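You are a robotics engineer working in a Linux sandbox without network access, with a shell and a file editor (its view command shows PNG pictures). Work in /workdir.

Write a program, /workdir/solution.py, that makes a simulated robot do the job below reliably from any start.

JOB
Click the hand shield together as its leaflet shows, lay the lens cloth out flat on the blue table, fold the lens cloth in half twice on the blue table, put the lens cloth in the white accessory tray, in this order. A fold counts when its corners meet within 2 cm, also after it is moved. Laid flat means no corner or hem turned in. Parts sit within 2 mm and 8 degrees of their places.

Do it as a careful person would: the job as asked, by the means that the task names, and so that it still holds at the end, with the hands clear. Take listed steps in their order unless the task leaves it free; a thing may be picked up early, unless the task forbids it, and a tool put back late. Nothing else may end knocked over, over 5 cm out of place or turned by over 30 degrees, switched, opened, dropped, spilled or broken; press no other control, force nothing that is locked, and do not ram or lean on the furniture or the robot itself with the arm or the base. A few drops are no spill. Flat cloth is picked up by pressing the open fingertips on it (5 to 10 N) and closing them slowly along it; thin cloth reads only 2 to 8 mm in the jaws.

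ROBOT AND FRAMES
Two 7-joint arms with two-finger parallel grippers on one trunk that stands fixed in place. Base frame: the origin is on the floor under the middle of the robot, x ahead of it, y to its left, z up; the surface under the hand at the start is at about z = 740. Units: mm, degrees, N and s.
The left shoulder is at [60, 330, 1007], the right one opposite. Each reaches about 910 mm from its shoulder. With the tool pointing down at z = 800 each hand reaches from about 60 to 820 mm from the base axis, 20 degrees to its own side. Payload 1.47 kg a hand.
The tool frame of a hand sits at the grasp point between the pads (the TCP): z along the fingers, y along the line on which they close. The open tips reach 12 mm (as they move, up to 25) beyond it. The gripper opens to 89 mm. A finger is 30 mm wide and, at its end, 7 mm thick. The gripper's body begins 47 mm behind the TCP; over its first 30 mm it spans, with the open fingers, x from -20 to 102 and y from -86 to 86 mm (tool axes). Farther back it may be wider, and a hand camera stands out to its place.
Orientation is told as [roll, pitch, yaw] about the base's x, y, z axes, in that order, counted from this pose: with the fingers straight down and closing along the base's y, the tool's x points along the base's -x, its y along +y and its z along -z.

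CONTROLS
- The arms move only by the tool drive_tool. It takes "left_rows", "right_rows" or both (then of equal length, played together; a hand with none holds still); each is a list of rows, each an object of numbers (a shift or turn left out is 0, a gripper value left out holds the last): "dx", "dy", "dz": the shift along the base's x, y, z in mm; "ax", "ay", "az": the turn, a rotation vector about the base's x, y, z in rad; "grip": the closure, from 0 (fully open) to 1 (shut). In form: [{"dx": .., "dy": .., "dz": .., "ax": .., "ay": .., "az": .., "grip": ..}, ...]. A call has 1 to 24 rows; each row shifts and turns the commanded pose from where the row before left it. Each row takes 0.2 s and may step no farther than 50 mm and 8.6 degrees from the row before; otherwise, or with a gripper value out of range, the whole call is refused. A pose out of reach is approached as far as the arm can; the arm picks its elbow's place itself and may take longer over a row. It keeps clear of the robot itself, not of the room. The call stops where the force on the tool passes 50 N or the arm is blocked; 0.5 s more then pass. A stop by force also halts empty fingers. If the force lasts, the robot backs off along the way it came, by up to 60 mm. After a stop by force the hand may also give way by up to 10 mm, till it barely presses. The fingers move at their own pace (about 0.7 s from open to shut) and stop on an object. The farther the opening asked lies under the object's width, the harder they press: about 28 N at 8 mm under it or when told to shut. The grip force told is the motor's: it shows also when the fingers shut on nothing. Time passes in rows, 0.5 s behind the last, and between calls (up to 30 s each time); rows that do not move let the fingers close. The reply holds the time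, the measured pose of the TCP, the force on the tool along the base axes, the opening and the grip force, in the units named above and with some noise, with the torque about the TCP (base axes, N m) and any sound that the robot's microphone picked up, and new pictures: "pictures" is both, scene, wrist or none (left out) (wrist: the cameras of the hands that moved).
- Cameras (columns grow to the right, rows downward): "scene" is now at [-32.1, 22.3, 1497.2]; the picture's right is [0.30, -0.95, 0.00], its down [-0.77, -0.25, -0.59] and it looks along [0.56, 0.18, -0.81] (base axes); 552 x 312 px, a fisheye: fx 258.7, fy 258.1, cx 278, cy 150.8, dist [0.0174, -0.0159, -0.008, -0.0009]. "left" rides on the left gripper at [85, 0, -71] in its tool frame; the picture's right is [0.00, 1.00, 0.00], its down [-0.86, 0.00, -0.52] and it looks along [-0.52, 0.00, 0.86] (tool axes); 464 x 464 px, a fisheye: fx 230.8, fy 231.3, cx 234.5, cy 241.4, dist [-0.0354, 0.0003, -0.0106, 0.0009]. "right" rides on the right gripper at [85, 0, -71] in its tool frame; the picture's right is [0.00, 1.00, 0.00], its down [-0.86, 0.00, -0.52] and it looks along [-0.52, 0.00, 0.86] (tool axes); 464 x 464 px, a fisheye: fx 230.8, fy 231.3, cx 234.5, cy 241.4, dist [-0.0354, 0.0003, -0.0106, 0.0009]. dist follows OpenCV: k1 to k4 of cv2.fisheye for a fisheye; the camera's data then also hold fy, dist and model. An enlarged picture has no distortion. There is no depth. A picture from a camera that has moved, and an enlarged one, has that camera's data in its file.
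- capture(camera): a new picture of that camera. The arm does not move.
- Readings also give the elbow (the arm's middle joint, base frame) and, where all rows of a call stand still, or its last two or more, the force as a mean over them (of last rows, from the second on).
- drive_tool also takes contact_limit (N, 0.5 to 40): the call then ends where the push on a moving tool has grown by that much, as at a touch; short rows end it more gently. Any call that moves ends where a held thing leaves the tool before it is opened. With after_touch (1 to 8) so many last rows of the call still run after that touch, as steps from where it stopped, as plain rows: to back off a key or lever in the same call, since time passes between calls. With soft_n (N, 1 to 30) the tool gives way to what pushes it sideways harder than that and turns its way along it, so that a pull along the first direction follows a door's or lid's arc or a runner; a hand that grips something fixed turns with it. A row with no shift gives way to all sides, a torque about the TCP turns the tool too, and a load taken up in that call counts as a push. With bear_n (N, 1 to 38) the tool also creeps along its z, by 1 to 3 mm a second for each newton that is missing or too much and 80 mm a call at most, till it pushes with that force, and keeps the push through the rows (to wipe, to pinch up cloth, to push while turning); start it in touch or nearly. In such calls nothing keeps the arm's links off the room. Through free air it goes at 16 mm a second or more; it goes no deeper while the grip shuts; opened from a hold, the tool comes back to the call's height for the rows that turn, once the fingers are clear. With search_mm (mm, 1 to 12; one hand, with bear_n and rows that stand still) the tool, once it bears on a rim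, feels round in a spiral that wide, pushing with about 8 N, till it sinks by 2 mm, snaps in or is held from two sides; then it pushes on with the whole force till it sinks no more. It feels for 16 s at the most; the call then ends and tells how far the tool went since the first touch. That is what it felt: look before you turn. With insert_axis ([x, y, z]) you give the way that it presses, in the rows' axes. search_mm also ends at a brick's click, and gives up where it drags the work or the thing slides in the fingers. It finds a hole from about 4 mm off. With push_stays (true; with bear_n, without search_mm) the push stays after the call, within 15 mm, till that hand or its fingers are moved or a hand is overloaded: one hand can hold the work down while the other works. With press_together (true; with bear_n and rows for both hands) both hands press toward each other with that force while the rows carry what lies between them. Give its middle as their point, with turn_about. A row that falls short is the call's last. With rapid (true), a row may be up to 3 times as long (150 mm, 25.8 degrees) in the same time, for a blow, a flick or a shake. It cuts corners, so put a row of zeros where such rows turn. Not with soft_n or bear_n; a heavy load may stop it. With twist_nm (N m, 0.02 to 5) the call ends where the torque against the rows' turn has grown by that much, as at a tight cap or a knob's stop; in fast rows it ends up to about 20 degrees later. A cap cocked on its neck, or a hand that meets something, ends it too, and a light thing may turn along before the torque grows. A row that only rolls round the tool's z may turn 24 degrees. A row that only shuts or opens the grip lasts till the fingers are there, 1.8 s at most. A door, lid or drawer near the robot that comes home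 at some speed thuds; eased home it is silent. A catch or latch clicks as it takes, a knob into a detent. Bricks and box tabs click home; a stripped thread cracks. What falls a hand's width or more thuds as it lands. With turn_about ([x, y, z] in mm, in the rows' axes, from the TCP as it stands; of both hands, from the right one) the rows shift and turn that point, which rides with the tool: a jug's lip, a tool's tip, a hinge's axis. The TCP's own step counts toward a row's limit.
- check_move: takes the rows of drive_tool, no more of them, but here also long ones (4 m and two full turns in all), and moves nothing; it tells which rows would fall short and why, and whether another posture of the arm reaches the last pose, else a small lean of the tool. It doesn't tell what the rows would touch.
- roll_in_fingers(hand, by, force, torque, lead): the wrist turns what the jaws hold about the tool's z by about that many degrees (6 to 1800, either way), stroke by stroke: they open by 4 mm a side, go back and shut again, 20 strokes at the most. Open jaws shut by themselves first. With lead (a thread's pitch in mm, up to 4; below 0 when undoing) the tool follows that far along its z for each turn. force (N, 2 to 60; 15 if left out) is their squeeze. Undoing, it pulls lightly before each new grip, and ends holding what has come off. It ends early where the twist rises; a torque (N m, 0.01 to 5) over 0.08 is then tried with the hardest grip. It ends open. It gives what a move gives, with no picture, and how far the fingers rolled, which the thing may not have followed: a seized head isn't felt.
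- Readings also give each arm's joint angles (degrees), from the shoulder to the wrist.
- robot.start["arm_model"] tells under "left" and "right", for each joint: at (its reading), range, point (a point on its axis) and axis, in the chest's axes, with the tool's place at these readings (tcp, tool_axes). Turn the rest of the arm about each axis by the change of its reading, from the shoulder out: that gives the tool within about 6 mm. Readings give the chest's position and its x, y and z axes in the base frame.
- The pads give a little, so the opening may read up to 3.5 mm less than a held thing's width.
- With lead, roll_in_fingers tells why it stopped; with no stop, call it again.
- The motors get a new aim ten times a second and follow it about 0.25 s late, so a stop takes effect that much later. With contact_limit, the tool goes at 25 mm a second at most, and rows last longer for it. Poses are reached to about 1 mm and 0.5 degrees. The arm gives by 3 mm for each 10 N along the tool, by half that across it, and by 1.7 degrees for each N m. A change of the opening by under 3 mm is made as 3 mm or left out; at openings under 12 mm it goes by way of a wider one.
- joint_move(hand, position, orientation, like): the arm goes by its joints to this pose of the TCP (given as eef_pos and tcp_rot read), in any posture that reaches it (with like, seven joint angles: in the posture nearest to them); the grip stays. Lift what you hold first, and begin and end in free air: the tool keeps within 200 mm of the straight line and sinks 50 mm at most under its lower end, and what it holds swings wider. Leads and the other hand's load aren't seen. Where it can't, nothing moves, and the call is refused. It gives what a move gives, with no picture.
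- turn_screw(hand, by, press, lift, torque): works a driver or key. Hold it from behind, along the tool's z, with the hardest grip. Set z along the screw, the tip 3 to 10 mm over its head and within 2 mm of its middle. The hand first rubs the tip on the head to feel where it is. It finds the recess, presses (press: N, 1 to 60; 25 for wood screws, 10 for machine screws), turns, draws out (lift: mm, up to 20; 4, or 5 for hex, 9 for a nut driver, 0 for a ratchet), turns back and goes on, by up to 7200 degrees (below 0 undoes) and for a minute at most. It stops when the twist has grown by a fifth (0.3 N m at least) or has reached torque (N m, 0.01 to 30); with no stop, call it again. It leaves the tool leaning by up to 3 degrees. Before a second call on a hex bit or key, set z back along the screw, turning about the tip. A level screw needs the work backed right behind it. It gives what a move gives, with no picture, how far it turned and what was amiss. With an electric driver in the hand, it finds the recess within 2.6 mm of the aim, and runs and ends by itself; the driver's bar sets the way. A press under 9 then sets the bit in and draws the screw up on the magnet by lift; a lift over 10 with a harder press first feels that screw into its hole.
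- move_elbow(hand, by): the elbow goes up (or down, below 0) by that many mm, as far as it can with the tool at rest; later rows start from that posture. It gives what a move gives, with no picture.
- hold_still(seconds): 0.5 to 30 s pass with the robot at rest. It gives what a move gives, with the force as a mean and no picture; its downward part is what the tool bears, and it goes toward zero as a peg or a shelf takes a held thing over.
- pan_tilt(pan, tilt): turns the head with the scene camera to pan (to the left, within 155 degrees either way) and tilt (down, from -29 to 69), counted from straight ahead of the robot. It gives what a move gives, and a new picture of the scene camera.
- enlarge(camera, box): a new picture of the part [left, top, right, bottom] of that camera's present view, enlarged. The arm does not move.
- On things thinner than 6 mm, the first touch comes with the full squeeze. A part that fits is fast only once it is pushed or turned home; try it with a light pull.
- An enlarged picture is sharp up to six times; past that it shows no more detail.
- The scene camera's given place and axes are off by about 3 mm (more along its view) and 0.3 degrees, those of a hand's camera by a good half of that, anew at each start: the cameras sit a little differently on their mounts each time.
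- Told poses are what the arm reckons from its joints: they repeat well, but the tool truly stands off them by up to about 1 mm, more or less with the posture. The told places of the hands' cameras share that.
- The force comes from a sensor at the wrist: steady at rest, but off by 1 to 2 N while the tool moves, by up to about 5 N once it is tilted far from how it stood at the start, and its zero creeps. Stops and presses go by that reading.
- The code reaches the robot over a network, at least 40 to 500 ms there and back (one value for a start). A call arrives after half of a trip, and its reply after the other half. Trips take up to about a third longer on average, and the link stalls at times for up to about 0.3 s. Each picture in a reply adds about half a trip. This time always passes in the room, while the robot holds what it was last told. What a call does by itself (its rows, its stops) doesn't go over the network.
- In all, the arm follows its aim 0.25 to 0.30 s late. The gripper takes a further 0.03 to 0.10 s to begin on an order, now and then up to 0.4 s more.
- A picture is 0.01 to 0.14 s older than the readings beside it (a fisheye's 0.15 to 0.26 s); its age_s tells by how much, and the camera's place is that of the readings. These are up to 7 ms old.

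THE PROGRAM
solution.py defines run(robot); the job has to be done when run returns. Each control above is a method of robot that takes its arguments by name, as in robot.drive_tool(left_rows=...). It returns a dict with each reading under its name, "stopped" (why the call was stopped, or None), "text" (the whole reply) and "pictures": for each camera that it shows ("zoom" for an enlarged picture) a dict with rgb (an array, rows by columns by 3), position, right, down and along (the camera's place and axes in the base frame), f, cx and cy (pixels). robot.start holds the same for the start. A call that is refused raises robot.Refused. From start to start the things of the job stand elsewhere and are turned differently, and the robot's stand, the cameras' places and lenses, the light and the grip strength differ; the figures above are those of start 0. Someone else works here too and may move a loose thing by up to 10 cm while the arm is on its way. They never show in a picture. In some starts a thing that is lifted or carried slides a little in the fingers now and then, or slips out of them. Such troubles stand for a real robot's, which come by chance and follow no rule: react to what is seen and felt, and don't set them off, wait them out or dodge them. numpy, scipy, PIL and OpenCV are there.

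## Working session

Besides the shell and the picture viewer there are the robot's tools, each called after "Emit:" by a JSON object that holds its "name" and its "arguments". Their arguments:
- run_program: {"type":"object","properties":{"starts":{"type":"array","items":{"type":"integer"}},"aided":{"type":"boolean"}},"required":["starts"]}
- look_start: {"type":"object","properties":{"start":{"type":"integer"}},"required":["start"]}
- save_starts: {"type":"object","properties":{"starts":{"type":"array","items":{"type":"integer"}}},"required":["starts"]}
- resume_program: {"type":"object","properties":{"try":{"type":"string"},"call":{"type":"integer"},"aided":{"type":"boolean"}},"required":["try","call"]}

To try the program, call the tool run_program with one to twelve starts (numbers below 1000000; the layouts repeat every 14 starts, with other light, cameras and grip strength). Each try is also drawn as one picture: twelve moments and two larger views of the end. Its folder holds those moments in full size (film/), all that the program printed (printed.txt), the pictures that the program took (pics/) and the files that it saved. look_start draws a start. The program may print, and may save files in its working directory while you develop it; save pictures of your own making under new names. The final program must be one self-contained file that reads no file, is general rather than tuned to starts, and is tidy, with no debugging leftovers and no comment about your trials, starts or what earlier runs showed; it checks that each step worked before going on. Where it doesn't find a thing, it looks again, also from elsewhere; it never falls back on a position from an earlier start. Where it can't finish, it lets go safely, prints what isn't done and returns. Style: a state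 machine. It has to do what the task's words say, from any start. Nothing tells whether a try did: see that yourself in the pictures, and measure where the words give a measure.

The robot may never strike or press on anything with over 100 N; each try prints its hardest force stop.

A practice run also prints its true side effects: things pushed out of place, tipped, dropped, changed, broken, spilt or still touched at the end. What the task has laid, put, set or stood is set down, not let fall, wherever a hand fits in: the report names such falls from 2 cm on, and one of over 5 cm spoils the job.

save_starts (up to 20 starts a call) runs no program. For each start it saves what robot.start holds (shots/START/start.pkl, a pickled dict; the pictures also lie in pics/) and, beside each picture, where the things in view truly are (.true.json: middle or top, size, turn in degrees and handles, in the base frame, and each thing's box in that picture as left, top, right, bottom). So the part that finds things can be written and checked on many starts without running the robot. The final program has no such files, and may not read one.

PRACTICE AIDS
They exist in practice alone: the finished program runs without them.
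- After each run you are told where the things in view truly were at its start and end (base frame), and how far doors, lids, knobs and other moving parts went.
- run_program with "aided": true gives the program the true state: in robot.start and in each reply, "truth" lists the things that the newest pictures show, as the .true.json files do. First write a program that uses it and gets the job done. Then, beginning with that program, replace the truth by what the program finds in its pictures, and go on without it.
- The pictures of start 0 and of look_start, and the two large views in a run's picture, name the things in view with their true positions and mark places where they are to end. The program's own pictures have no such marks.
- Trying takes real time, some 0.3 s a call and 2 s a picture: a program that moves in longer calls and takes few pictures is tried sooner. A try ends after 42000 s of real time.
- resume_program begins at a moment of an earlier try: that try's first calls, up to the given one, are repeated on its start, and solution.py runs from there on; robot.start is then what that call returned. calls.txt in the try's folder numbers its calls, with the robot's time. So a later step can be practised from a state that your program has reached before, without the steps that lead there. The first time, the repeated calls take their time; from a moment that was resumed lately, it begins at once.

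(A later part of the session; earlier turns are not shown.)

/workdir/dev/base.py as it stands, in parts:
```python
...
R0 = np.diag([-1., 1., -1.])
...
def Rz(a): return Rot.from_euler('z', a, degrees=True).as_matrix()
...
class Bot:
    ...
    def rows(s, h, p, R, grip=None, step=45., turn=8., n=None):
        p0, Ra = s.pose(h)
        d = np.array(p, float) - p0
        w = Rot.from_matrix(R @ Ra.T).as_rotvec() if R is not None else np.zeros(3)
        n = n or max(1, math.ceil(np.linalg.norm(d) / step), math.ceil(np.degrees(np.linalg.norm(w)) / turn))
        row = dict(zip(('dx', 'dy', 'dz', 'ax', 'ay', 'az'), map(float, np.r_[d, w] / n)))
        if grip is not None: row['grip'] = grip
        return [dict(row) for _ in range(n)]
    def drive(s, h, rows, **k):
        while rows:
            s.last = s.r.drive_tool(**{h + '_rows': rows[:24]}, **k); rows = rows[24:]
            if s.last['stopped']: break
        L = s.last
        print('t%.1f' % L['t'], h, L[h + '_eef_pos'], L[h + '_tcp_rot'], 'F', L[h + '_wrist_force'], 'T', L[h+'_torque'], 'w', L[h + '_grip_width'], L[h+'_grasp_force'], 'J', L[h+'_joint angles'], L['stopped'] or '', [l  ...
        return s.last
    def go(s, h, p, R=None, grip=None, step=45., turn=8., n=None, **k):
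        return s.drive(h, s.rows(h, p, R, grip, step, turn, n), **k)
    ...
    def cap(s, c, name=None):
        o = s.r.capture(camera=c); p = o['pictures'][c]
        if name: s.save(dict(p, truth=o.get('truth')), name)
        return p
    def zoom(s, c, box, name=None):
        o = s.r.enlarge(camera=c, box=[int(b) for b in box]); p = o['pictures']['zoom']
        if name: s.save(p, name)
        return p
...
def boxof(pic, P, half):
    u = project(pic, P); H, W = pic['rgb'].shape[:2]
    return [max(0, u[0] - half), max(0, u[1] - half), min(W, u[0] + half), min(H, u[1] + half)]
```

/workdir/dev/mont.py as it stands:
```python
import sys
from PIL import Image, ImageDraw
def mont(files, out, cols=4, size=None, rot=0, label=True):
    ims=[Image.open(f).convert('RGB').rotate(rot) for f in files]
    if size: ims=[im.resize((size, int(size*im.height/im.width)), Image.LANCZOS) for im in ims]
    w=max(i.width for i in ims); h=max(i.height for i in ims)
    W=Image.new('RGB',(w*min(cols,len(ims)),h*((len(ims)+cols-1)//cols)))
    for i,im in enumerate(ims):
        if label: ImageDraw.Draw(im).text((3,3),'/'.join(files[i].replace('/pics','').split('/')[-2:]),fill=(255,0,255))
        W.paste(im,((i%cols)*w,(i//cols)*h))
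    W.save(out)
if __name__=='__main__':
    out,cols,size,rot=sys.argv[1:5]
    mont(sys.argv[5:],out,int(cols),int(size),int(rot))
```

```bash
cd /workdir; python3 -c "
import json,pickle
for i in [0,14,28,1400,1,15,10,24,38,1410]:
    seen={}
    for c in ['scene','left','right']:
        for t in json.load(open(f'shots/{i}/pics/000_{c}.true.json'))['things']:
            t.pop('box',None)
            seen[t['name']+str(t.get('centre',''))]=t
    d=pickle.load(open(f'shots/{i}/start.pkl','rb'))
    print('==',i,d['left_eef_pos'],d['right_eef_pos'],d['head pan, tilt'],d['left_joint angles'],d['right_joint angles'])
    for t in seen.values():
        if any(k in t['name'] for k in ('grip','retainer','cloth')): print('  ',' '.join(f'{v}' if k=='name' else f'{k}={v}' for k,v in t.items()).replace('.0',''))
"; ls; ls runs/004_start1 runs/004_start1/pics; python3 dev/mont.py pics/m.png 4 464 0 runs/004_start1/pics/*zoom.png;  python3 dev/mont.py pics/m2.png 4 464 0 $(ls runs/004_start0/pics/*zoom.png | tail -6) $(ls runs/004_start10/pics/*zoom.png | tail -6)
```

```text
== 0 [427.1, 427.5, 1079.3] [460.3, -44.3, 1004.5] [17.7, 53.8] [-38.3, -20.5, 19.2, 117.7, 6.6, 81.8, 158.7] [27.2, 3.1, 8.5, 107.1, -0.5, 69.9, -144.2]
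   yellow glass retainer centre=[360, -14, 756] size=[108, 51, 12] yaw=65 tilt=0 foot_top_z=[750, 762]
   black shield grip centre=[346, 214, 762] size=[28, 110, 42] yaw=180 tilt=104 foot_top_z=[740, 784]
   lens cloth centre=[489, 511, 760] corners=[[539, 602, 745], [486, 614, 741], [427, 400, 741], [517, 412, 753]] top_z=798 own_corners=[[486, 614, 741], [547, 531, 741], [427, 400, 741], [446, 423, 780]] lies_open=0.22
== 14 [497.3, 376.0, 1040.9] [457.9, -66.7, 1011.3] [21.1, 55.3] [67.6, 65.6, -118.0, 107.8, 56.9, 106.3, 128.8] [28.1, 0.0, 5.4, 109.7, 0.0, 70.3, -146.5]
   yellow glass retainer centre=[360, -14, 756] size=[108, 51, 12] yaw=65 tilt=0 foot_top_z=[750, 762]
   black shield grip centre=[346, 214, 762] size=[28, 110, 42] yaw=180 tilt=104 foot_top_z=[740, 784]
   lens cloth centre=[489, 511, 760] corners=[[539, 602, 745], [486, 614, 741], [427, 400, 741], [517, 412, 753]] top_z=798 own_corners=[[486, 614, 741], [547, 531, 741], [427, 400, 741], [446, 423, 780]] lies_open=0.22
== 28 [499.9, 415.6, 997.4] [462.7, -8.3, 1020.4] [1.7, 43.6] [83.3, -43.5, -73.5, 114.7, -41.7, 82.8, -158.1] [25.7, 7.5, 13.9, 99.4, -1.9, 73.3, -140.0]
   yellow glass retainer centre=[360, -14, 756] size=[108, 51, 12] yaw=65 tilt=0 foot_top_z=[750, 762]
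   black shield grip centre=[346, 214, 762] size=[28, 110, 42] yaw=180 tilt=104 foot_top_z=[740, 784]
   lens cloth centre=[489, 511, 760] corners=[[539, 602, 745], [486, 614, 741], [427, 400, 741], [517, 413, 753]] top_z=798 own_corners=[[486, 614, 741], [547, 531, 741], [427, 400, 741], [446, 424, 780]] lies_open=0.22
== 1400 [398.2, 355.7, 1055.5] [390.6, -27.7, 1066.3] [30.1, 51.1] [-63.6, -41.2, 42.1, 126.8, 26.4, 86.6, 148.9] [36.5, -6.1, 5.6, 107.3, 0.5, 78.8, -138.0]
   yellow glass retainer centre=[360, -14, 756] size=[108, 51, 12] yaw=65 tilt=0 foot_top_z=[750, 762]
   black shield grip centre=[346, 214, 762] size=[28, 110, 42] yaw=180 tilt=104 foot_top_z=[740, 784]
   lens cloth centre=[489, 511, 760] corners=[[539, 602, 745], [486, 614, 741], [427, 400, 741], [517, 412, 753]] top_z=798 own_corners=[[486, 614, 741], [547, 531, 741], [427, 400, 741], [446, 423, 780]] lies_open=0.22
== 1 [542.5, 326.5, 1006.3] [439.2, -145.9, 1026.1] [-7.3, 55.5] [103.0, -40.3, -81.1, 106.5, -40.2, 83.0, -149.6] [83.3, -18.3, -50.5, 118.4, -14.6, 74.0, -141.6]
   yellow glass retainer centre=[432, -171, 756] size=[108, 51, 12] yaw=-151 tilt=0 foot_top_z=[750, 762]
   black shield grip centre=[434, 55, 771] size=[28, 110, 42] yaw=0 tilt=0 foot_top_z=[750, 792]
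   lens cloth centre=[617, 288, 759] corners=[[681, 361, 741], [638, 390, 741], [518, 228, 753], [577, 175, 749]] top_z=804 own_corners=[[638, 390, 741], [673, 302, 743], [537, 215, 741], [530, 226, 741]] lies_open=0.24
== 15 [401.8, 229.9, 1090.5] [437.1, -151.3, 1044.5] [8.4, 59.3] [36.0, -24.7, -15.3, 119.6, -6.4, 84.2, -157.3] [83.2, -19.9, -49.7, 116.4, -15.5, 77.3, -141.3]
   yellow glass retainer centre=[432, -171, 756] size=[108, 51, 12] yaw=-151 tilt=0 foot_top_z=[750, 762]
   black shield grip centre=[434, 55, 771] size=[28, 110, 42] yaw=0 tilt=0 foot_top_z=[750, 792]
   lens cloth centre=[617, 288, 759] corners=[[681, 361, 741], [638, 390, 741], [518, 228, 753], [577, 175, 749]] top_z=804 own_corners=[[638, 390, 741], [673, 302, 743], [537, 215, 741], [530, 226, 741]] lies_open=0.24
== 10 [370.9, 275.7, 1081.9] [389.9, -39.8, 1069.3] [13.8, 51.1] [65.7, -43.5, -36.7, 125.5, -24.2, 91.6, -143.3] [37.6, -7.8, 3.5, 108.7, 0.4, 79.0, -138.9]
   yellow glass retainer centre=[355, -69, 753] size=[108, 51, 12] yaw=83 tilt=8 foot_top_z=[740, 766]
   black shield grip centre=[374, 258, 764] size=[28, 110, 42] yaw=21 tilt=90 foot_top_z=[750, 778]
   lens cloth centre=[520, 543, 760] corners=[[572, 637, 744], [523, 654, 741], [447, 447, 742], [555, 442, 743]] top_z=807 own_corners=[[517, 641, 741], [579, 552, 741], [447, 447, 742], [474, 462, 744]] lies_open=0.26
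== 24 [481.3, 374.6, 1026.6] [389.3, -43.4, 1090.5] [21.3, 40.0] [-53.2, -14.8, 42.4, 118.2, 10.3, 73.1, 165.1] [36.8, -8.1, 3.9, 105.5, 0.5, 82.5, -139.4]
   yellow glass retainer centre=[355, -69, 753] size=[108, 51, 12] yaw=83 tilt=8 foot_top_z=[740, 766]
   black shield grip centre=[373, 258, 764] size=[28, 110, 42] yaw=21 tilt=90 foot_top_z=[750, 778]
   lens cloth centre=[520, 543, 760] corners=[[572, 637, 744], [523, 654, 741], [447, 447, 742], [555, 442, 743]] top_z=807 own_corners=[[517, 641, 741], [579, 552, 741], [447, 447, 742], [474, 462, 744]] lies_open=0.26
== 38 [492.4, 430.9, 1014.7] [456.7, -74.3, 1042.4] [8.1, 47.2] [-91.9, -22.2, 68.8, 115.3, 21.5, 74.2, 149.3] [28.8, -1.5, 4.0, 106.2, 0.1, 75.2, -147.4]
   yellow glass retainer centre=[355, -69, 753] size=[108, 51, 12] yaw=83 tilt=8 foot_top_z=[740, 766]
   black shield grip centre=[374, 258, 764] size=[28, 110, 42] yaw=21 tilt=90 foot_top_z=[750, 778]
   lens cloth centre=[520, 543, 760] corners=[[572, 637, 744], [523, 654, 741], [447, 447, 742], [555, 442, 743]] top_z=807 own_corners=[[517, 641, 741], [579, 552, 741], [447, 447, 742], [474, 462, 744]] lies_open=0.26
== 1410 [440.6, 420.6, 1097.9] [461.8, -25.2, 1012.6] [23.9, 54.9] [-77.8, -29.1, 48.7, 111.5, 21.3, 88.7, 146.5] [24.7, 5.4, 13.0, 103.2, -1.3, 71.6, -141.9]
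   yellow glass retainer centre=[355, -69, 753] size=[108, 51, 12] yaw=83 tilt=8 foot_top_z=[740, 766]
   black shield grip centre=[374, 258, 764] size=[28, 110, 42] yaw=21 tilt=90 foot_top_z=[750, 778]
   lens cloth centre=[520, 543, 760] corners=[[572, 637, 744], [523, 654, 741], [447, 447, 742], [555, 442, 743]] top_z=807 own_corners=[[517, 641, 741], [579, 552, 741], [447, 447, 742], [474, 462, 744]] lies_open=0.26
dev
pics
runs
shots
solution.py
start0
runs/004_start1:
calls.txt
film
film.png
grip_434_-90_-20.pkl
grip_434_0_-25.pkl
grip_434_0_0.pkl
grip_434_180_0.pkl
grip_434_90_-20.pkl
pics
printed.txt
solution.py

runs/004_start1/pics:
000_left.json
000_left.png
000_right.json
000_right.png
000_scene.json
000_scene.png
003_scene.json
003_scene.png
004_zoom.json
004_zoom.png
005_zoom.json
005_zoom.png
006_zoom.json
006_zoom.png
007_zoom.json
007_zoom.png
008_zoom.json
008_zoom.png
011_right.json
011_right.png
012_zoom.json
012_zoom.png
017_right.json
017_right.png
018_zoom.json
018_zoom.png
023_right.json
023_right.png
024_zoom.json
024_zoom.png
029_right.json
029_right.png
030_zoom.json
030_zoom.png
035_right.json
035_right.png
036_zoom.json
036_zoom.png
```

View /workdir/pics/m.png

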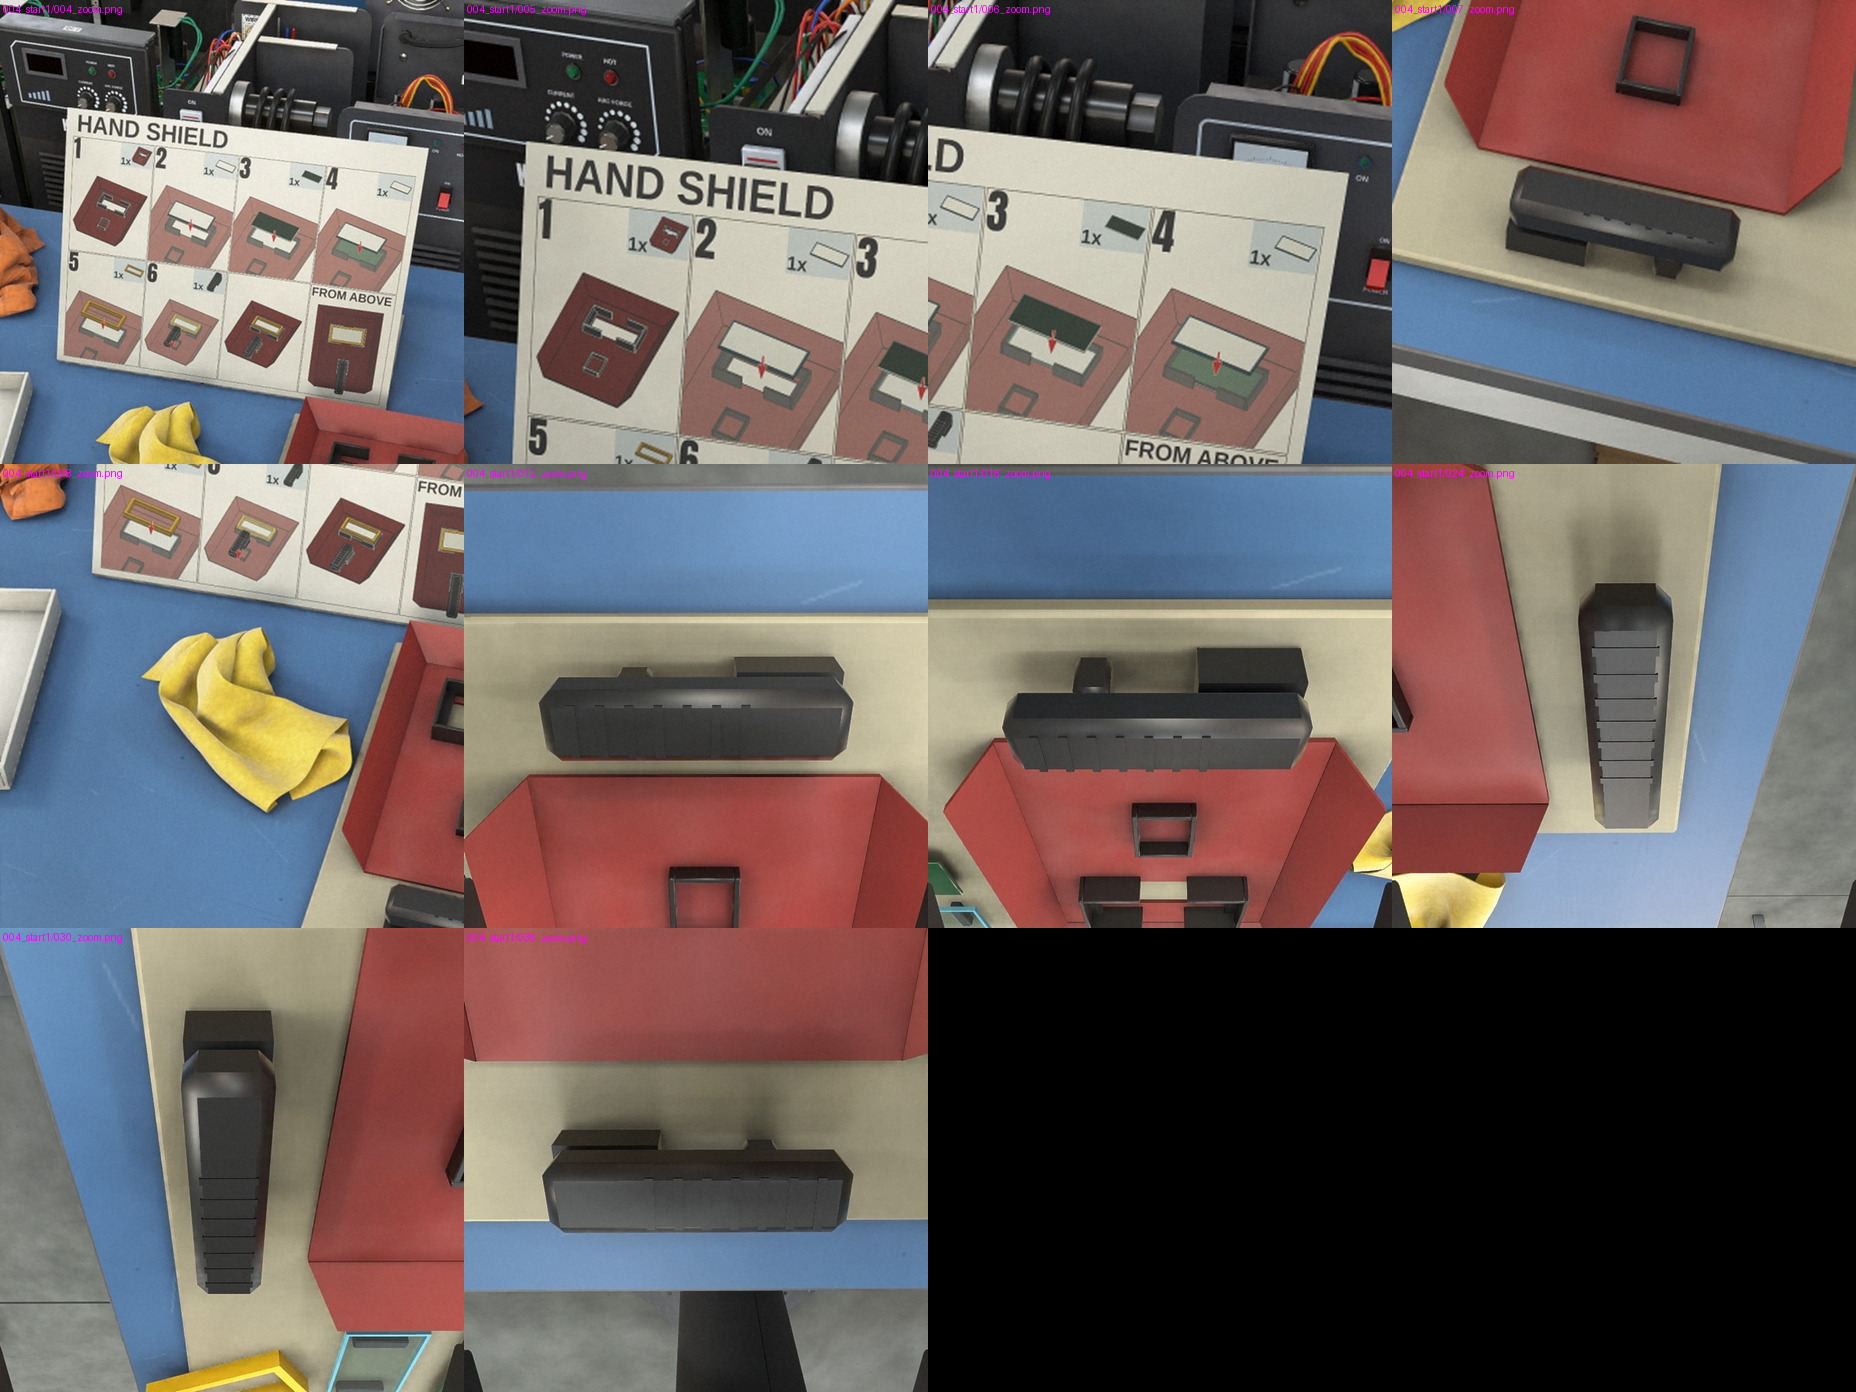

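View /workdir/pics/m2.png

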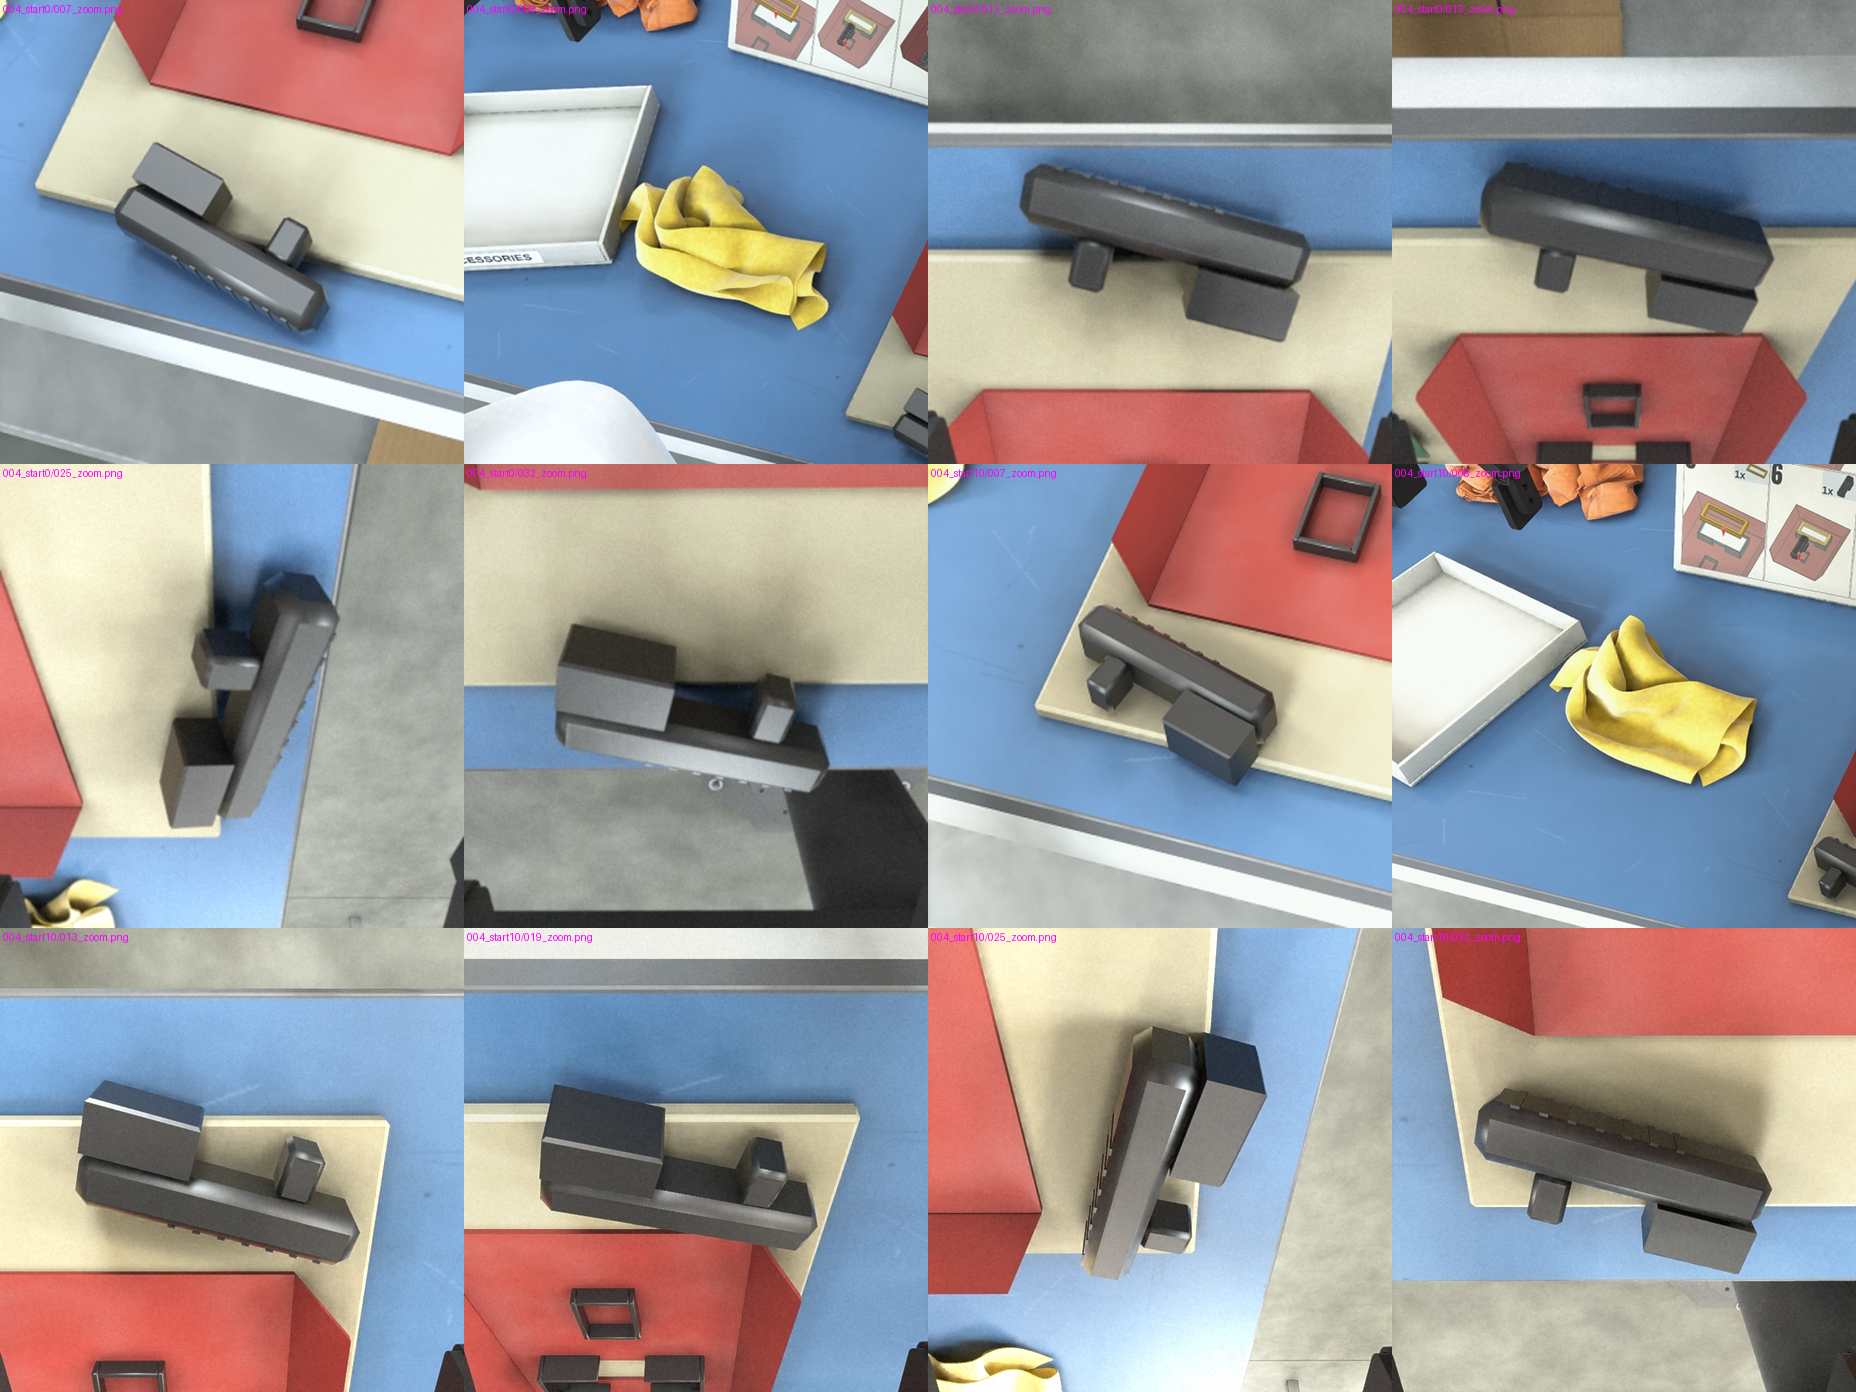

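```bash
cd /workdir/dev; which gcc g++ cc clang; python3 -c "import numba" ; python3 -c "import mujoco"; python3 -c "import torch"; python3 -c "import matplotlib"; python3 -c "import skimage"; python3 -c "import sklearn"; python3 --version
cat >> base.py <<'EOF'
def truth(o, name):
    for t in o.get('truth') or []:
        if t['name'] == name: return t
def ct(o, tag=''):
    t = truth(o, 'lens cloth')
    if t: print('   cloth', tag, str(t['own_corners']).replace('.0', ''), t['top_z'], t['lies_open'])
    return t
EOF
cat > e3.py <<'EOF'
def run(robot):
    b = Bot(robot)
    t = ct(robot.start)
    c = np.array(t['own_corners'][0]); m = np.array(t['centre'])
    b.go('right', [400, -150, 1000], R0)
    b.last = robot.pan_tilt(pan=25, tilt=50)
    b.go('left', [c[0] - 20, c[1] - 40, 900], R0)
    p = b.cap('left'); b.zoom('left', boxof(p, m, 150))
    b.go('left', [c[0], c[1] - 8, 800], R0, grip=0.55)
    b.cap('left')
    b.go('left', [c[0], c[1] - 8, 750], R0, contact_limit=6)
    b.cap('left')
    b.drive('left', [{'grip': g} for g in np.linspace(.6, 1, 8)] + [{}, {}], bear_n=7)
    p = b.cap('left'); b.zoom('left', [150, 200, 320, 370])
    b.go('left', [c[0] - 20, c[1] - 30, 850], R0)
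    p = b.cap('scene'); b.zoom('scene', boxof(p, m + [0, 0, 50], 70))
    b.go('left', [520, 300, 1200], R0)
    o = robot.capture(camera='scene'); ct(o); p = o['pictures']['scene']; b.zoom('scene', boxof(p, [520, 300, 980], 110))
    b.last = robot.hold_still(seconds=2)
    o = robot.capture(camera='scene'); ct(o); p = o['pictures']['scene']; b.zoom('scene', boxof(p, [520, 300, 980], 110))
    b.go('left', [700, 320, 1100], R0)
    b.go('left', [600, 320, 900], R0)
    o = robot.capture(camera='scene'); ct(o); p = o['pictures']['scene']; b.zoom('scene', boxof(p, [560, 320, 760], 80))
    b.go('left', [400, 320, 775], R0)
    b.drive('left', [{'grip': .5}, {}])
    b.go('left', [400, 500, 1000], R0)
    o = robot.capture(camera='scene'); ct(o); p = o['pictures']['scene']; b.zoom('scene', boxof(p, [560, 320, 760], 80))
EOF
cat base.py e3.py > ../solution.py
```

```text
Python 3.13.15
which: no gcc in (/usr/local/sbin:/usr/local/bin:/usr/sbin:/usr/bin:/sbin:/bin)
which: no g++ in (/usr/local/sbin:/usr/local/bin:/usr/sbin:/usr/bin:/sbin:/bin)
which: no cc in (/usr/local/sbin:/usr/local/bin:/usr/sbin:/usr/bin:/sbin:/bin)
which: no clang in (/usr/local/sbin:/usr/local/bin:/usr/sbin:/usr/bin:/sbin:/bin)
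Traceback (most recent call last):
  File "<string>", line 1, in <module>
    import numba
ModuleNotFoundError: No module named 'numba'
Traceback (most recent call last):
  File "<string>", line 1, in <module>
    import torch
ModuleNotFoundError: No module named 'torch'
Traceback (most recent call last):
  File "<string>", line 1, in <module>
    import matplotlib
ModuleNotFoundError: No module named 'matplotlib'
Traceback (most recent call last):
  File "<string>", line 1, in <module>
    import skimage
ModuleNotFoundError: No module named 'skimage'
Traceback (most recent call last):
  File "<string>", line 1, in <module>
    import sklearn
ModuleNotFoundError: No module named 'sklearn'
```

Emit:
{"name": "run_program", "arguments": {"starts": [1], "aided": true}}

```text
start 1: the program ran to its end; ended at 29 s after 30 calls; force stops 0; side effects: none; picture: runs/006_start1/film.png
truly, at the start (base frame, mm): clear cover glass middle [690.0, -138.0, 759.0], turned -90.0 degrees; dark green filter glass middle [610.0, -138.0, 759.0], turned -90.0 degrees; clear cover glass middle [530.0, -138.0, 759.0], turned -90.0 degrees; yellow glass retainer middle [432.0, -171.0, 756.0], turned -151.0 degrees; black shield grip middle [434.0, 55.0, 771.0], turned 0.0 degrees; lens cloth middle [617.0, 288.0, 759.0], its own corners [[638.0, 390.0, 741.0], [673.0, 302.0, 743.0], [537.0, 215.0, 741.0], [530.0, 226.0, 741.0]], 24% lying open; blue table top [720.0, 340.0, 740.0], turned -90.0 degrees; white accessory tray top [570.0, 580.0, 744.0], turned -77.0 degrees; short kitting board middle [570.0, -20.0, 749.0], turned -90.0 degrees; shield leaflet middle [858.0, 281.0, 873.0], turned -88.0 degrees; white accessory tray middle [570.0, 580.0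, 755.0], turned -77.0 degrees; hand shield middle [604.0, 58.0, 766.0], turned -90.0 degrees
truly, at the end (base frame, mm): clear cover glass middle [690.0, -138.0, 759.0], turned -90.0 degrees; dark green filter glass middle [610.0, -138.0, 759.0], turned -90.0 degrees; clear cover glass middle [530.0, -138.0, 759.0], turned -90.0 degrees; yellow glass retainer middle [432.0, -171.0, 756.0], turned -151.0 degrees; black shield grip middle [434.0, 55.0, 771.0], turned 0.0 degrees; lens cloth middle [616.0, 295.0, 757.0], its own corners [[646.0, 410.0, 741.0], [673.0, 321.0, 743.0], [537.0, 215.0, 741.0], [530.0, 226.0, 741.0]], 26% lying open; blue table top [720.0, 340.0, 740.0], turned -90.0 degrees; white accessory tray top [570.0, 580.0, 744.0], turned -77.0 degrees; white accessory tray middle [570.0, 580.0, 755.0], turned -77.0 degrees; short kitting board middle [570.0, -20.0, 749.0], turned -90.0 degrees; hand shield middle [604.0, 58.0, 766.0], turned -90.0 degrees
   cloth  [[638, 390, 741], [673, 302, 743], [537, 215, 741], [530, 226, 741]] 804.0 0.24
t1.0 right [399.8, -149.5, 1000.5] [0.0, -0.1, 0.0] F [0.1, 0.2, 0.2] T [-0.03, 0.01, 0.01] w 88.7 0.1 J [79.9, -25.9, -44.6, 128.6, -18.9, 71.3, -135.4]  
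t3.7 left [617.4, 351.1, 899.0] [0.0, 0.1, 0.1] F [-0.2, 0.6, 0.2] T [-0.07, -0.02, 0.01] w 88.7 0.0 J [120.8, -49.6, -102.8, 98.5, -50.3, 74.8, -150.9]  
t5.2 left [638.2, 381.5, 800.7] [0.1, 0.2, 0.1] F [-0.1, 0.6, 0.3] T [-0.08, -0.02, 0.0] w 39.5 0.0 J [124.7, -58.9, -112.3, 96.3, -58.9, 67.8, -151.5]  
t7.8 left [639.2, 381.1, 766.7] [-0.2, -0.2, 0.0] F [0.7, 0.2, 1.6] T [-0.06, 0.02, 0.01] w 40.1 0.1 J [125.7, -62.0, -114.8, 96.6, -62.1, 64.8, -150.3] stopped in row 2 (left hand): the force on the tool changed by as much as was asked; the commanded pose now lies on the row's line, as far along as the tool got 
t12.8 left [639.8, 380.4, 766.3] [-0.1, -0.5, -0.3] F [-0.8, -0.5, 6.9] T [-0.09, 0.09, 0.0] w 0.0 22.5 J [125.5, -62.1, -114.8, 96.8, -62.5, 64.5, -150.3]  
t14.1 left [616.2, 361.3, 846.1] [0.3, 0.1, 0.3] F [0.3, 0.3, -0.1] T [-0.06, 0.03, 0.01] w 0.0 23.2 J [120.6, -54.3, -105.9, 101.3, -56.1, 70.8, -148.9]  
t16.7 left [520.5, 300.2, 1198.8] [-0.1, 0.2, 0.2] F [0.7, 0.4, -0.3] T [-0.05, 0.08, 0.01] w 0.0 23.0 J [116.4, -29.7, -79.9, 72.5, -31.0, 110.2, -153.6]  
   cloth  [[646, 410, 741], [673, 321, 743], [537, 215, 741], [530, 226, 741]] 802.0 0.26
   cloth  [[646, 410, 741], [673, 321, 743], [537, 215, 741], [530, 226, 741]] 802.0 0.26
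t21.6 left [682.5, 317.9, 1108.8] [-0.2, -0.1, -0.1] F [0.2, 0.1, -0.2] T [-0.03, 0.03, 0.0] w 0.0 22.5 J [170.0, -53.3, -115.2, 20.8, -53.6, 115.8, -169.1]  
t23.8 left [599.5, 319.8, 900.0] [0.0, -0.1, 0.0] F [-0.1, 0.3, 0.1] T [-0.04, -0.01, 0.01] w 0.0 22.4 J [119.7, -73.9, -81.8, 101.1, -72.6, 94.6, -137.3]  
   cloth  [[646, 410, 741], [673, 321, 743], [537, 215, 741], [530, 226, 741]] 802.0 0.26
t25.7 left [399.6, 320.0, 775.5] [-0.1, -0.2, 0.0] F [0.2, -0.1, 0.1] T [0.01, 0.05, 0.0] w 0.0 22.3 J [87.5, -82.4, -88.2, 148.4, -84.6, 84.3, -124.2]  
t27.1 left [400.4, 320.6, 774.9] [-0.1, -0.2, 0.0] F [0.0, 0.0, -0.1] T [0.0, 0.01, 0.0] w 44.5 0.1 J [87.6, -82.4, -88.3, 148.2, -84.6, 84.3, -124.3]  
t29.1 left [399.4, 499.5, 1000.8] [0.0, 0.1, 0.0] F [0.1, 0.4, -0.1] T [-0.06, 0.02, 0.01] w 44.5 0.1 J [73.2, -76.8, -56.9, 123.7, -59.2, 108.5, -154.1]  
   cloth  [[646, 410, 741], [673, 321, 743], [537, 215, 741], [530, 226, 741]] 802.0 0.26
```

```bash
cd /workdir; d=$(ls -d runs/*_start1 | tail -1); python3 dev/mont.py pics/m.png 4 464 0 $(ls $d/pics/*zoom.png $d/pics/*left.png | grep -v 000_)
```

```text
(no output)
```

View /workdir/pics/m.png

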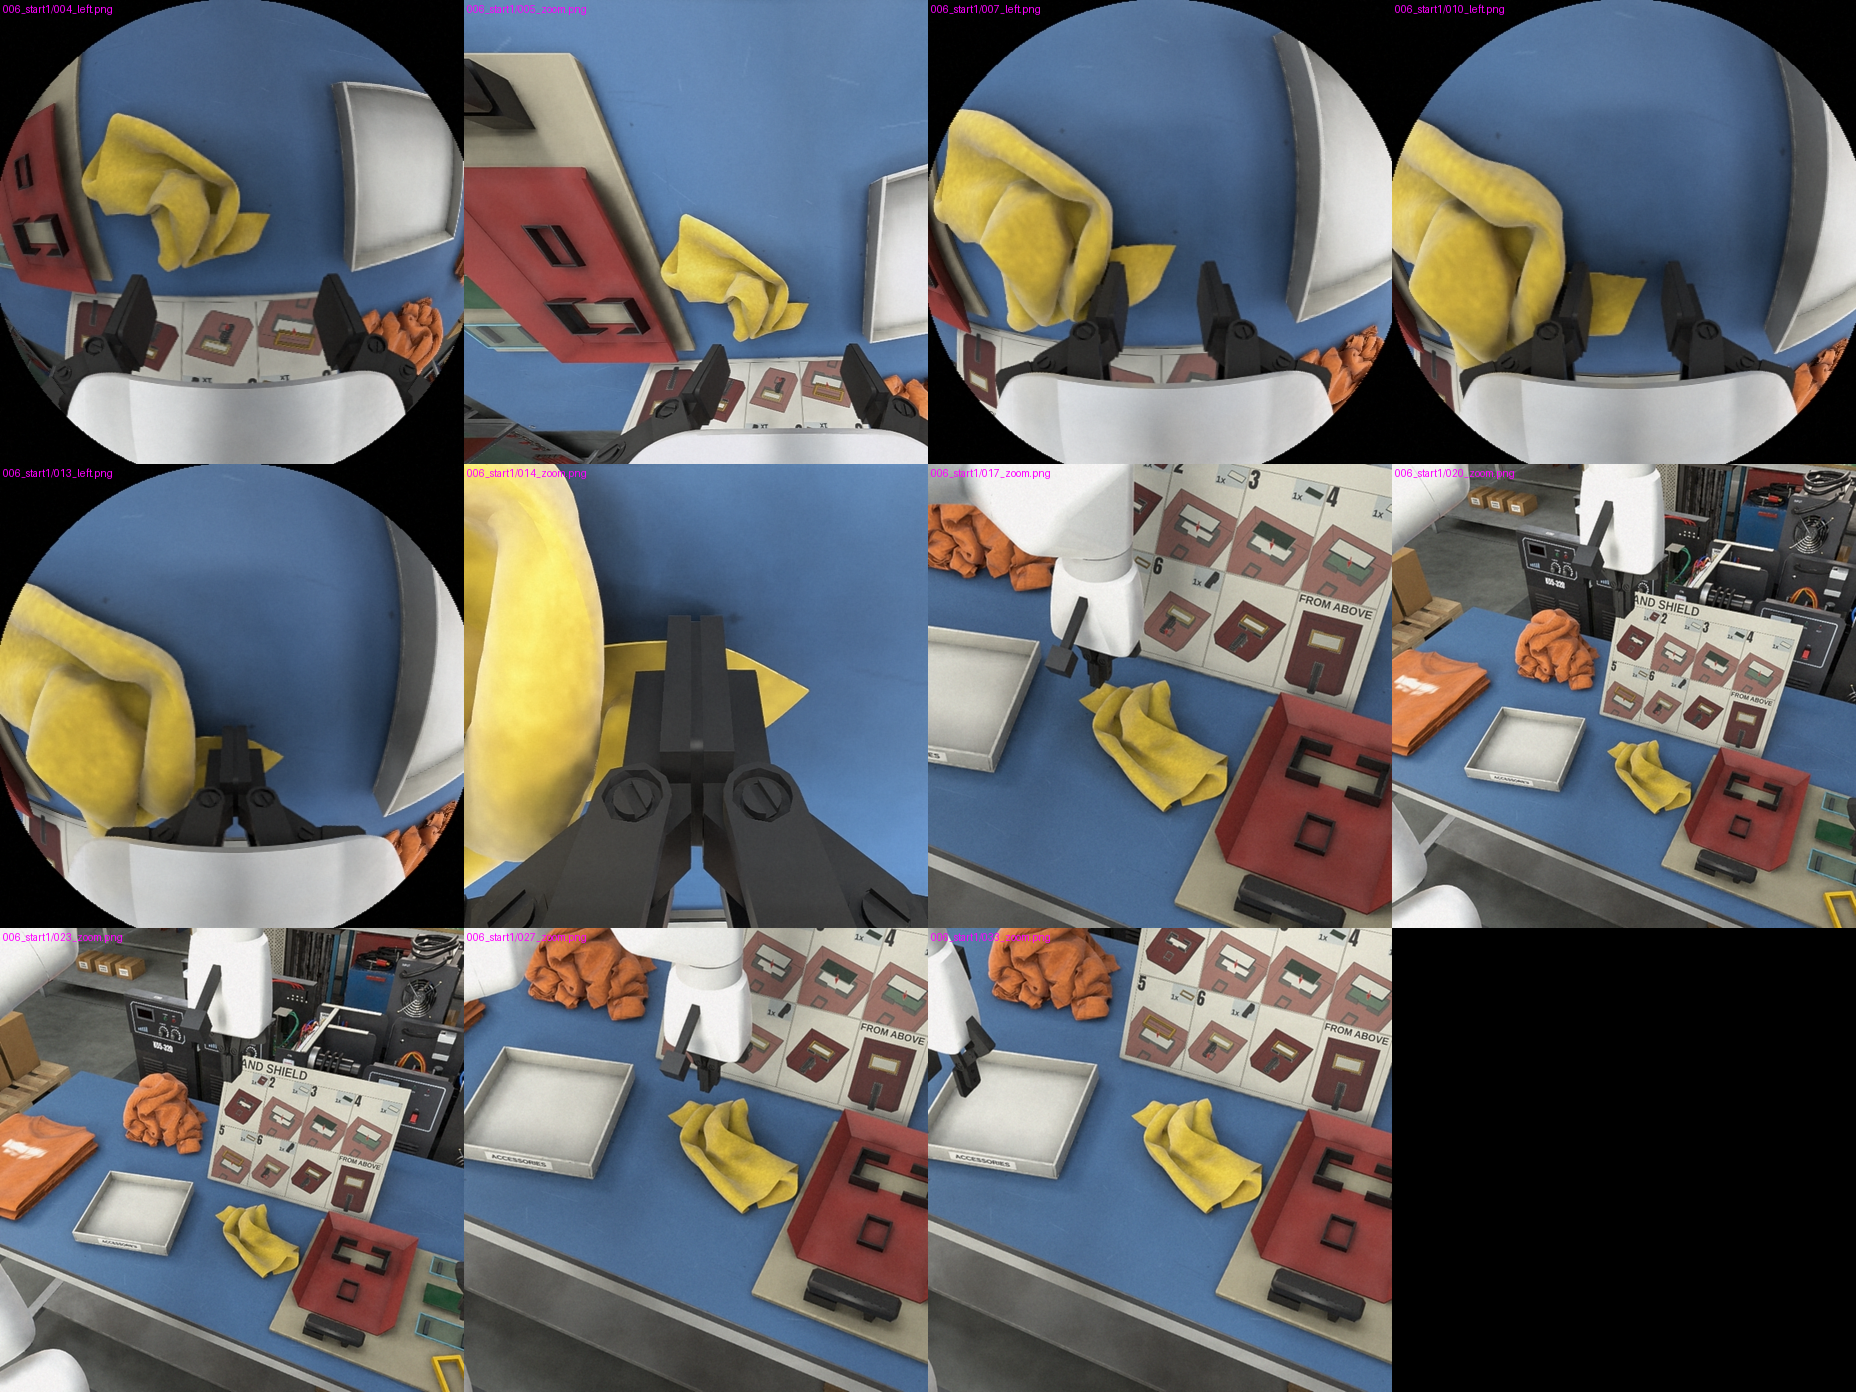

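```bash
cd /workdir/dev; python3 -c "import mujoco; print(mujoco.__version__)"
cat > e3.py <<'EOF'
def look(b, P, half, tag=''):
    o = b.r.capture(camera='scene'); t = ct(o, tag); b.zoom('scene', boxof(o['pictures']['scene'], P, half)); return t
def run(robot):
    b = Bot(robot)
    t = ct(robot.start)
    c = np.array(t['own_corners'][0]); m = np.array(t['centre'])
    b.drive('right', b.rows('right', [400, -250, 1000], R0))
    b.last = robot.pan_tilt(pan=25, tilt=50)
    if m[0] > 600:
        R = Rz(90) @ R0 if b.last['left_joint angles'][6] > 0 else Rz(-70) @ R0
        g = [c[0] + 8, c[1] - 18]; grip = .72
    else:
        R = R0; g = [m[0], m[1] + 20]; grip = .4
    b.go('left', [*g, 860], R, grip=grip)
    b.go('left', [*g, 790], R)
    b.go('left', [*g, 750], R, contact_limit=6)
    b.cap('left')
    b.drive('left', [{'grip': g} for g in np.linspace(grip, 1, 6)] + [{}], bear_n=7)
    b.zoom('left', [150, 200, 320, 370])
    b.go('left', [500, 300, 1180], R)
    look(b, [500, 300, 980], 110)
    b.go('left', [650, 320, 1080], R)
    b.go('left', [420, 320, 800], R)
    b.drive('left', [{'grip': .5}, {}])
    b.go('left', [400, 500, 1000], R)
    look(b, [560, 320, 760], 80)
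EOF
cat base.py e3.py > ../solution.py
```

```text
3.10.0
```

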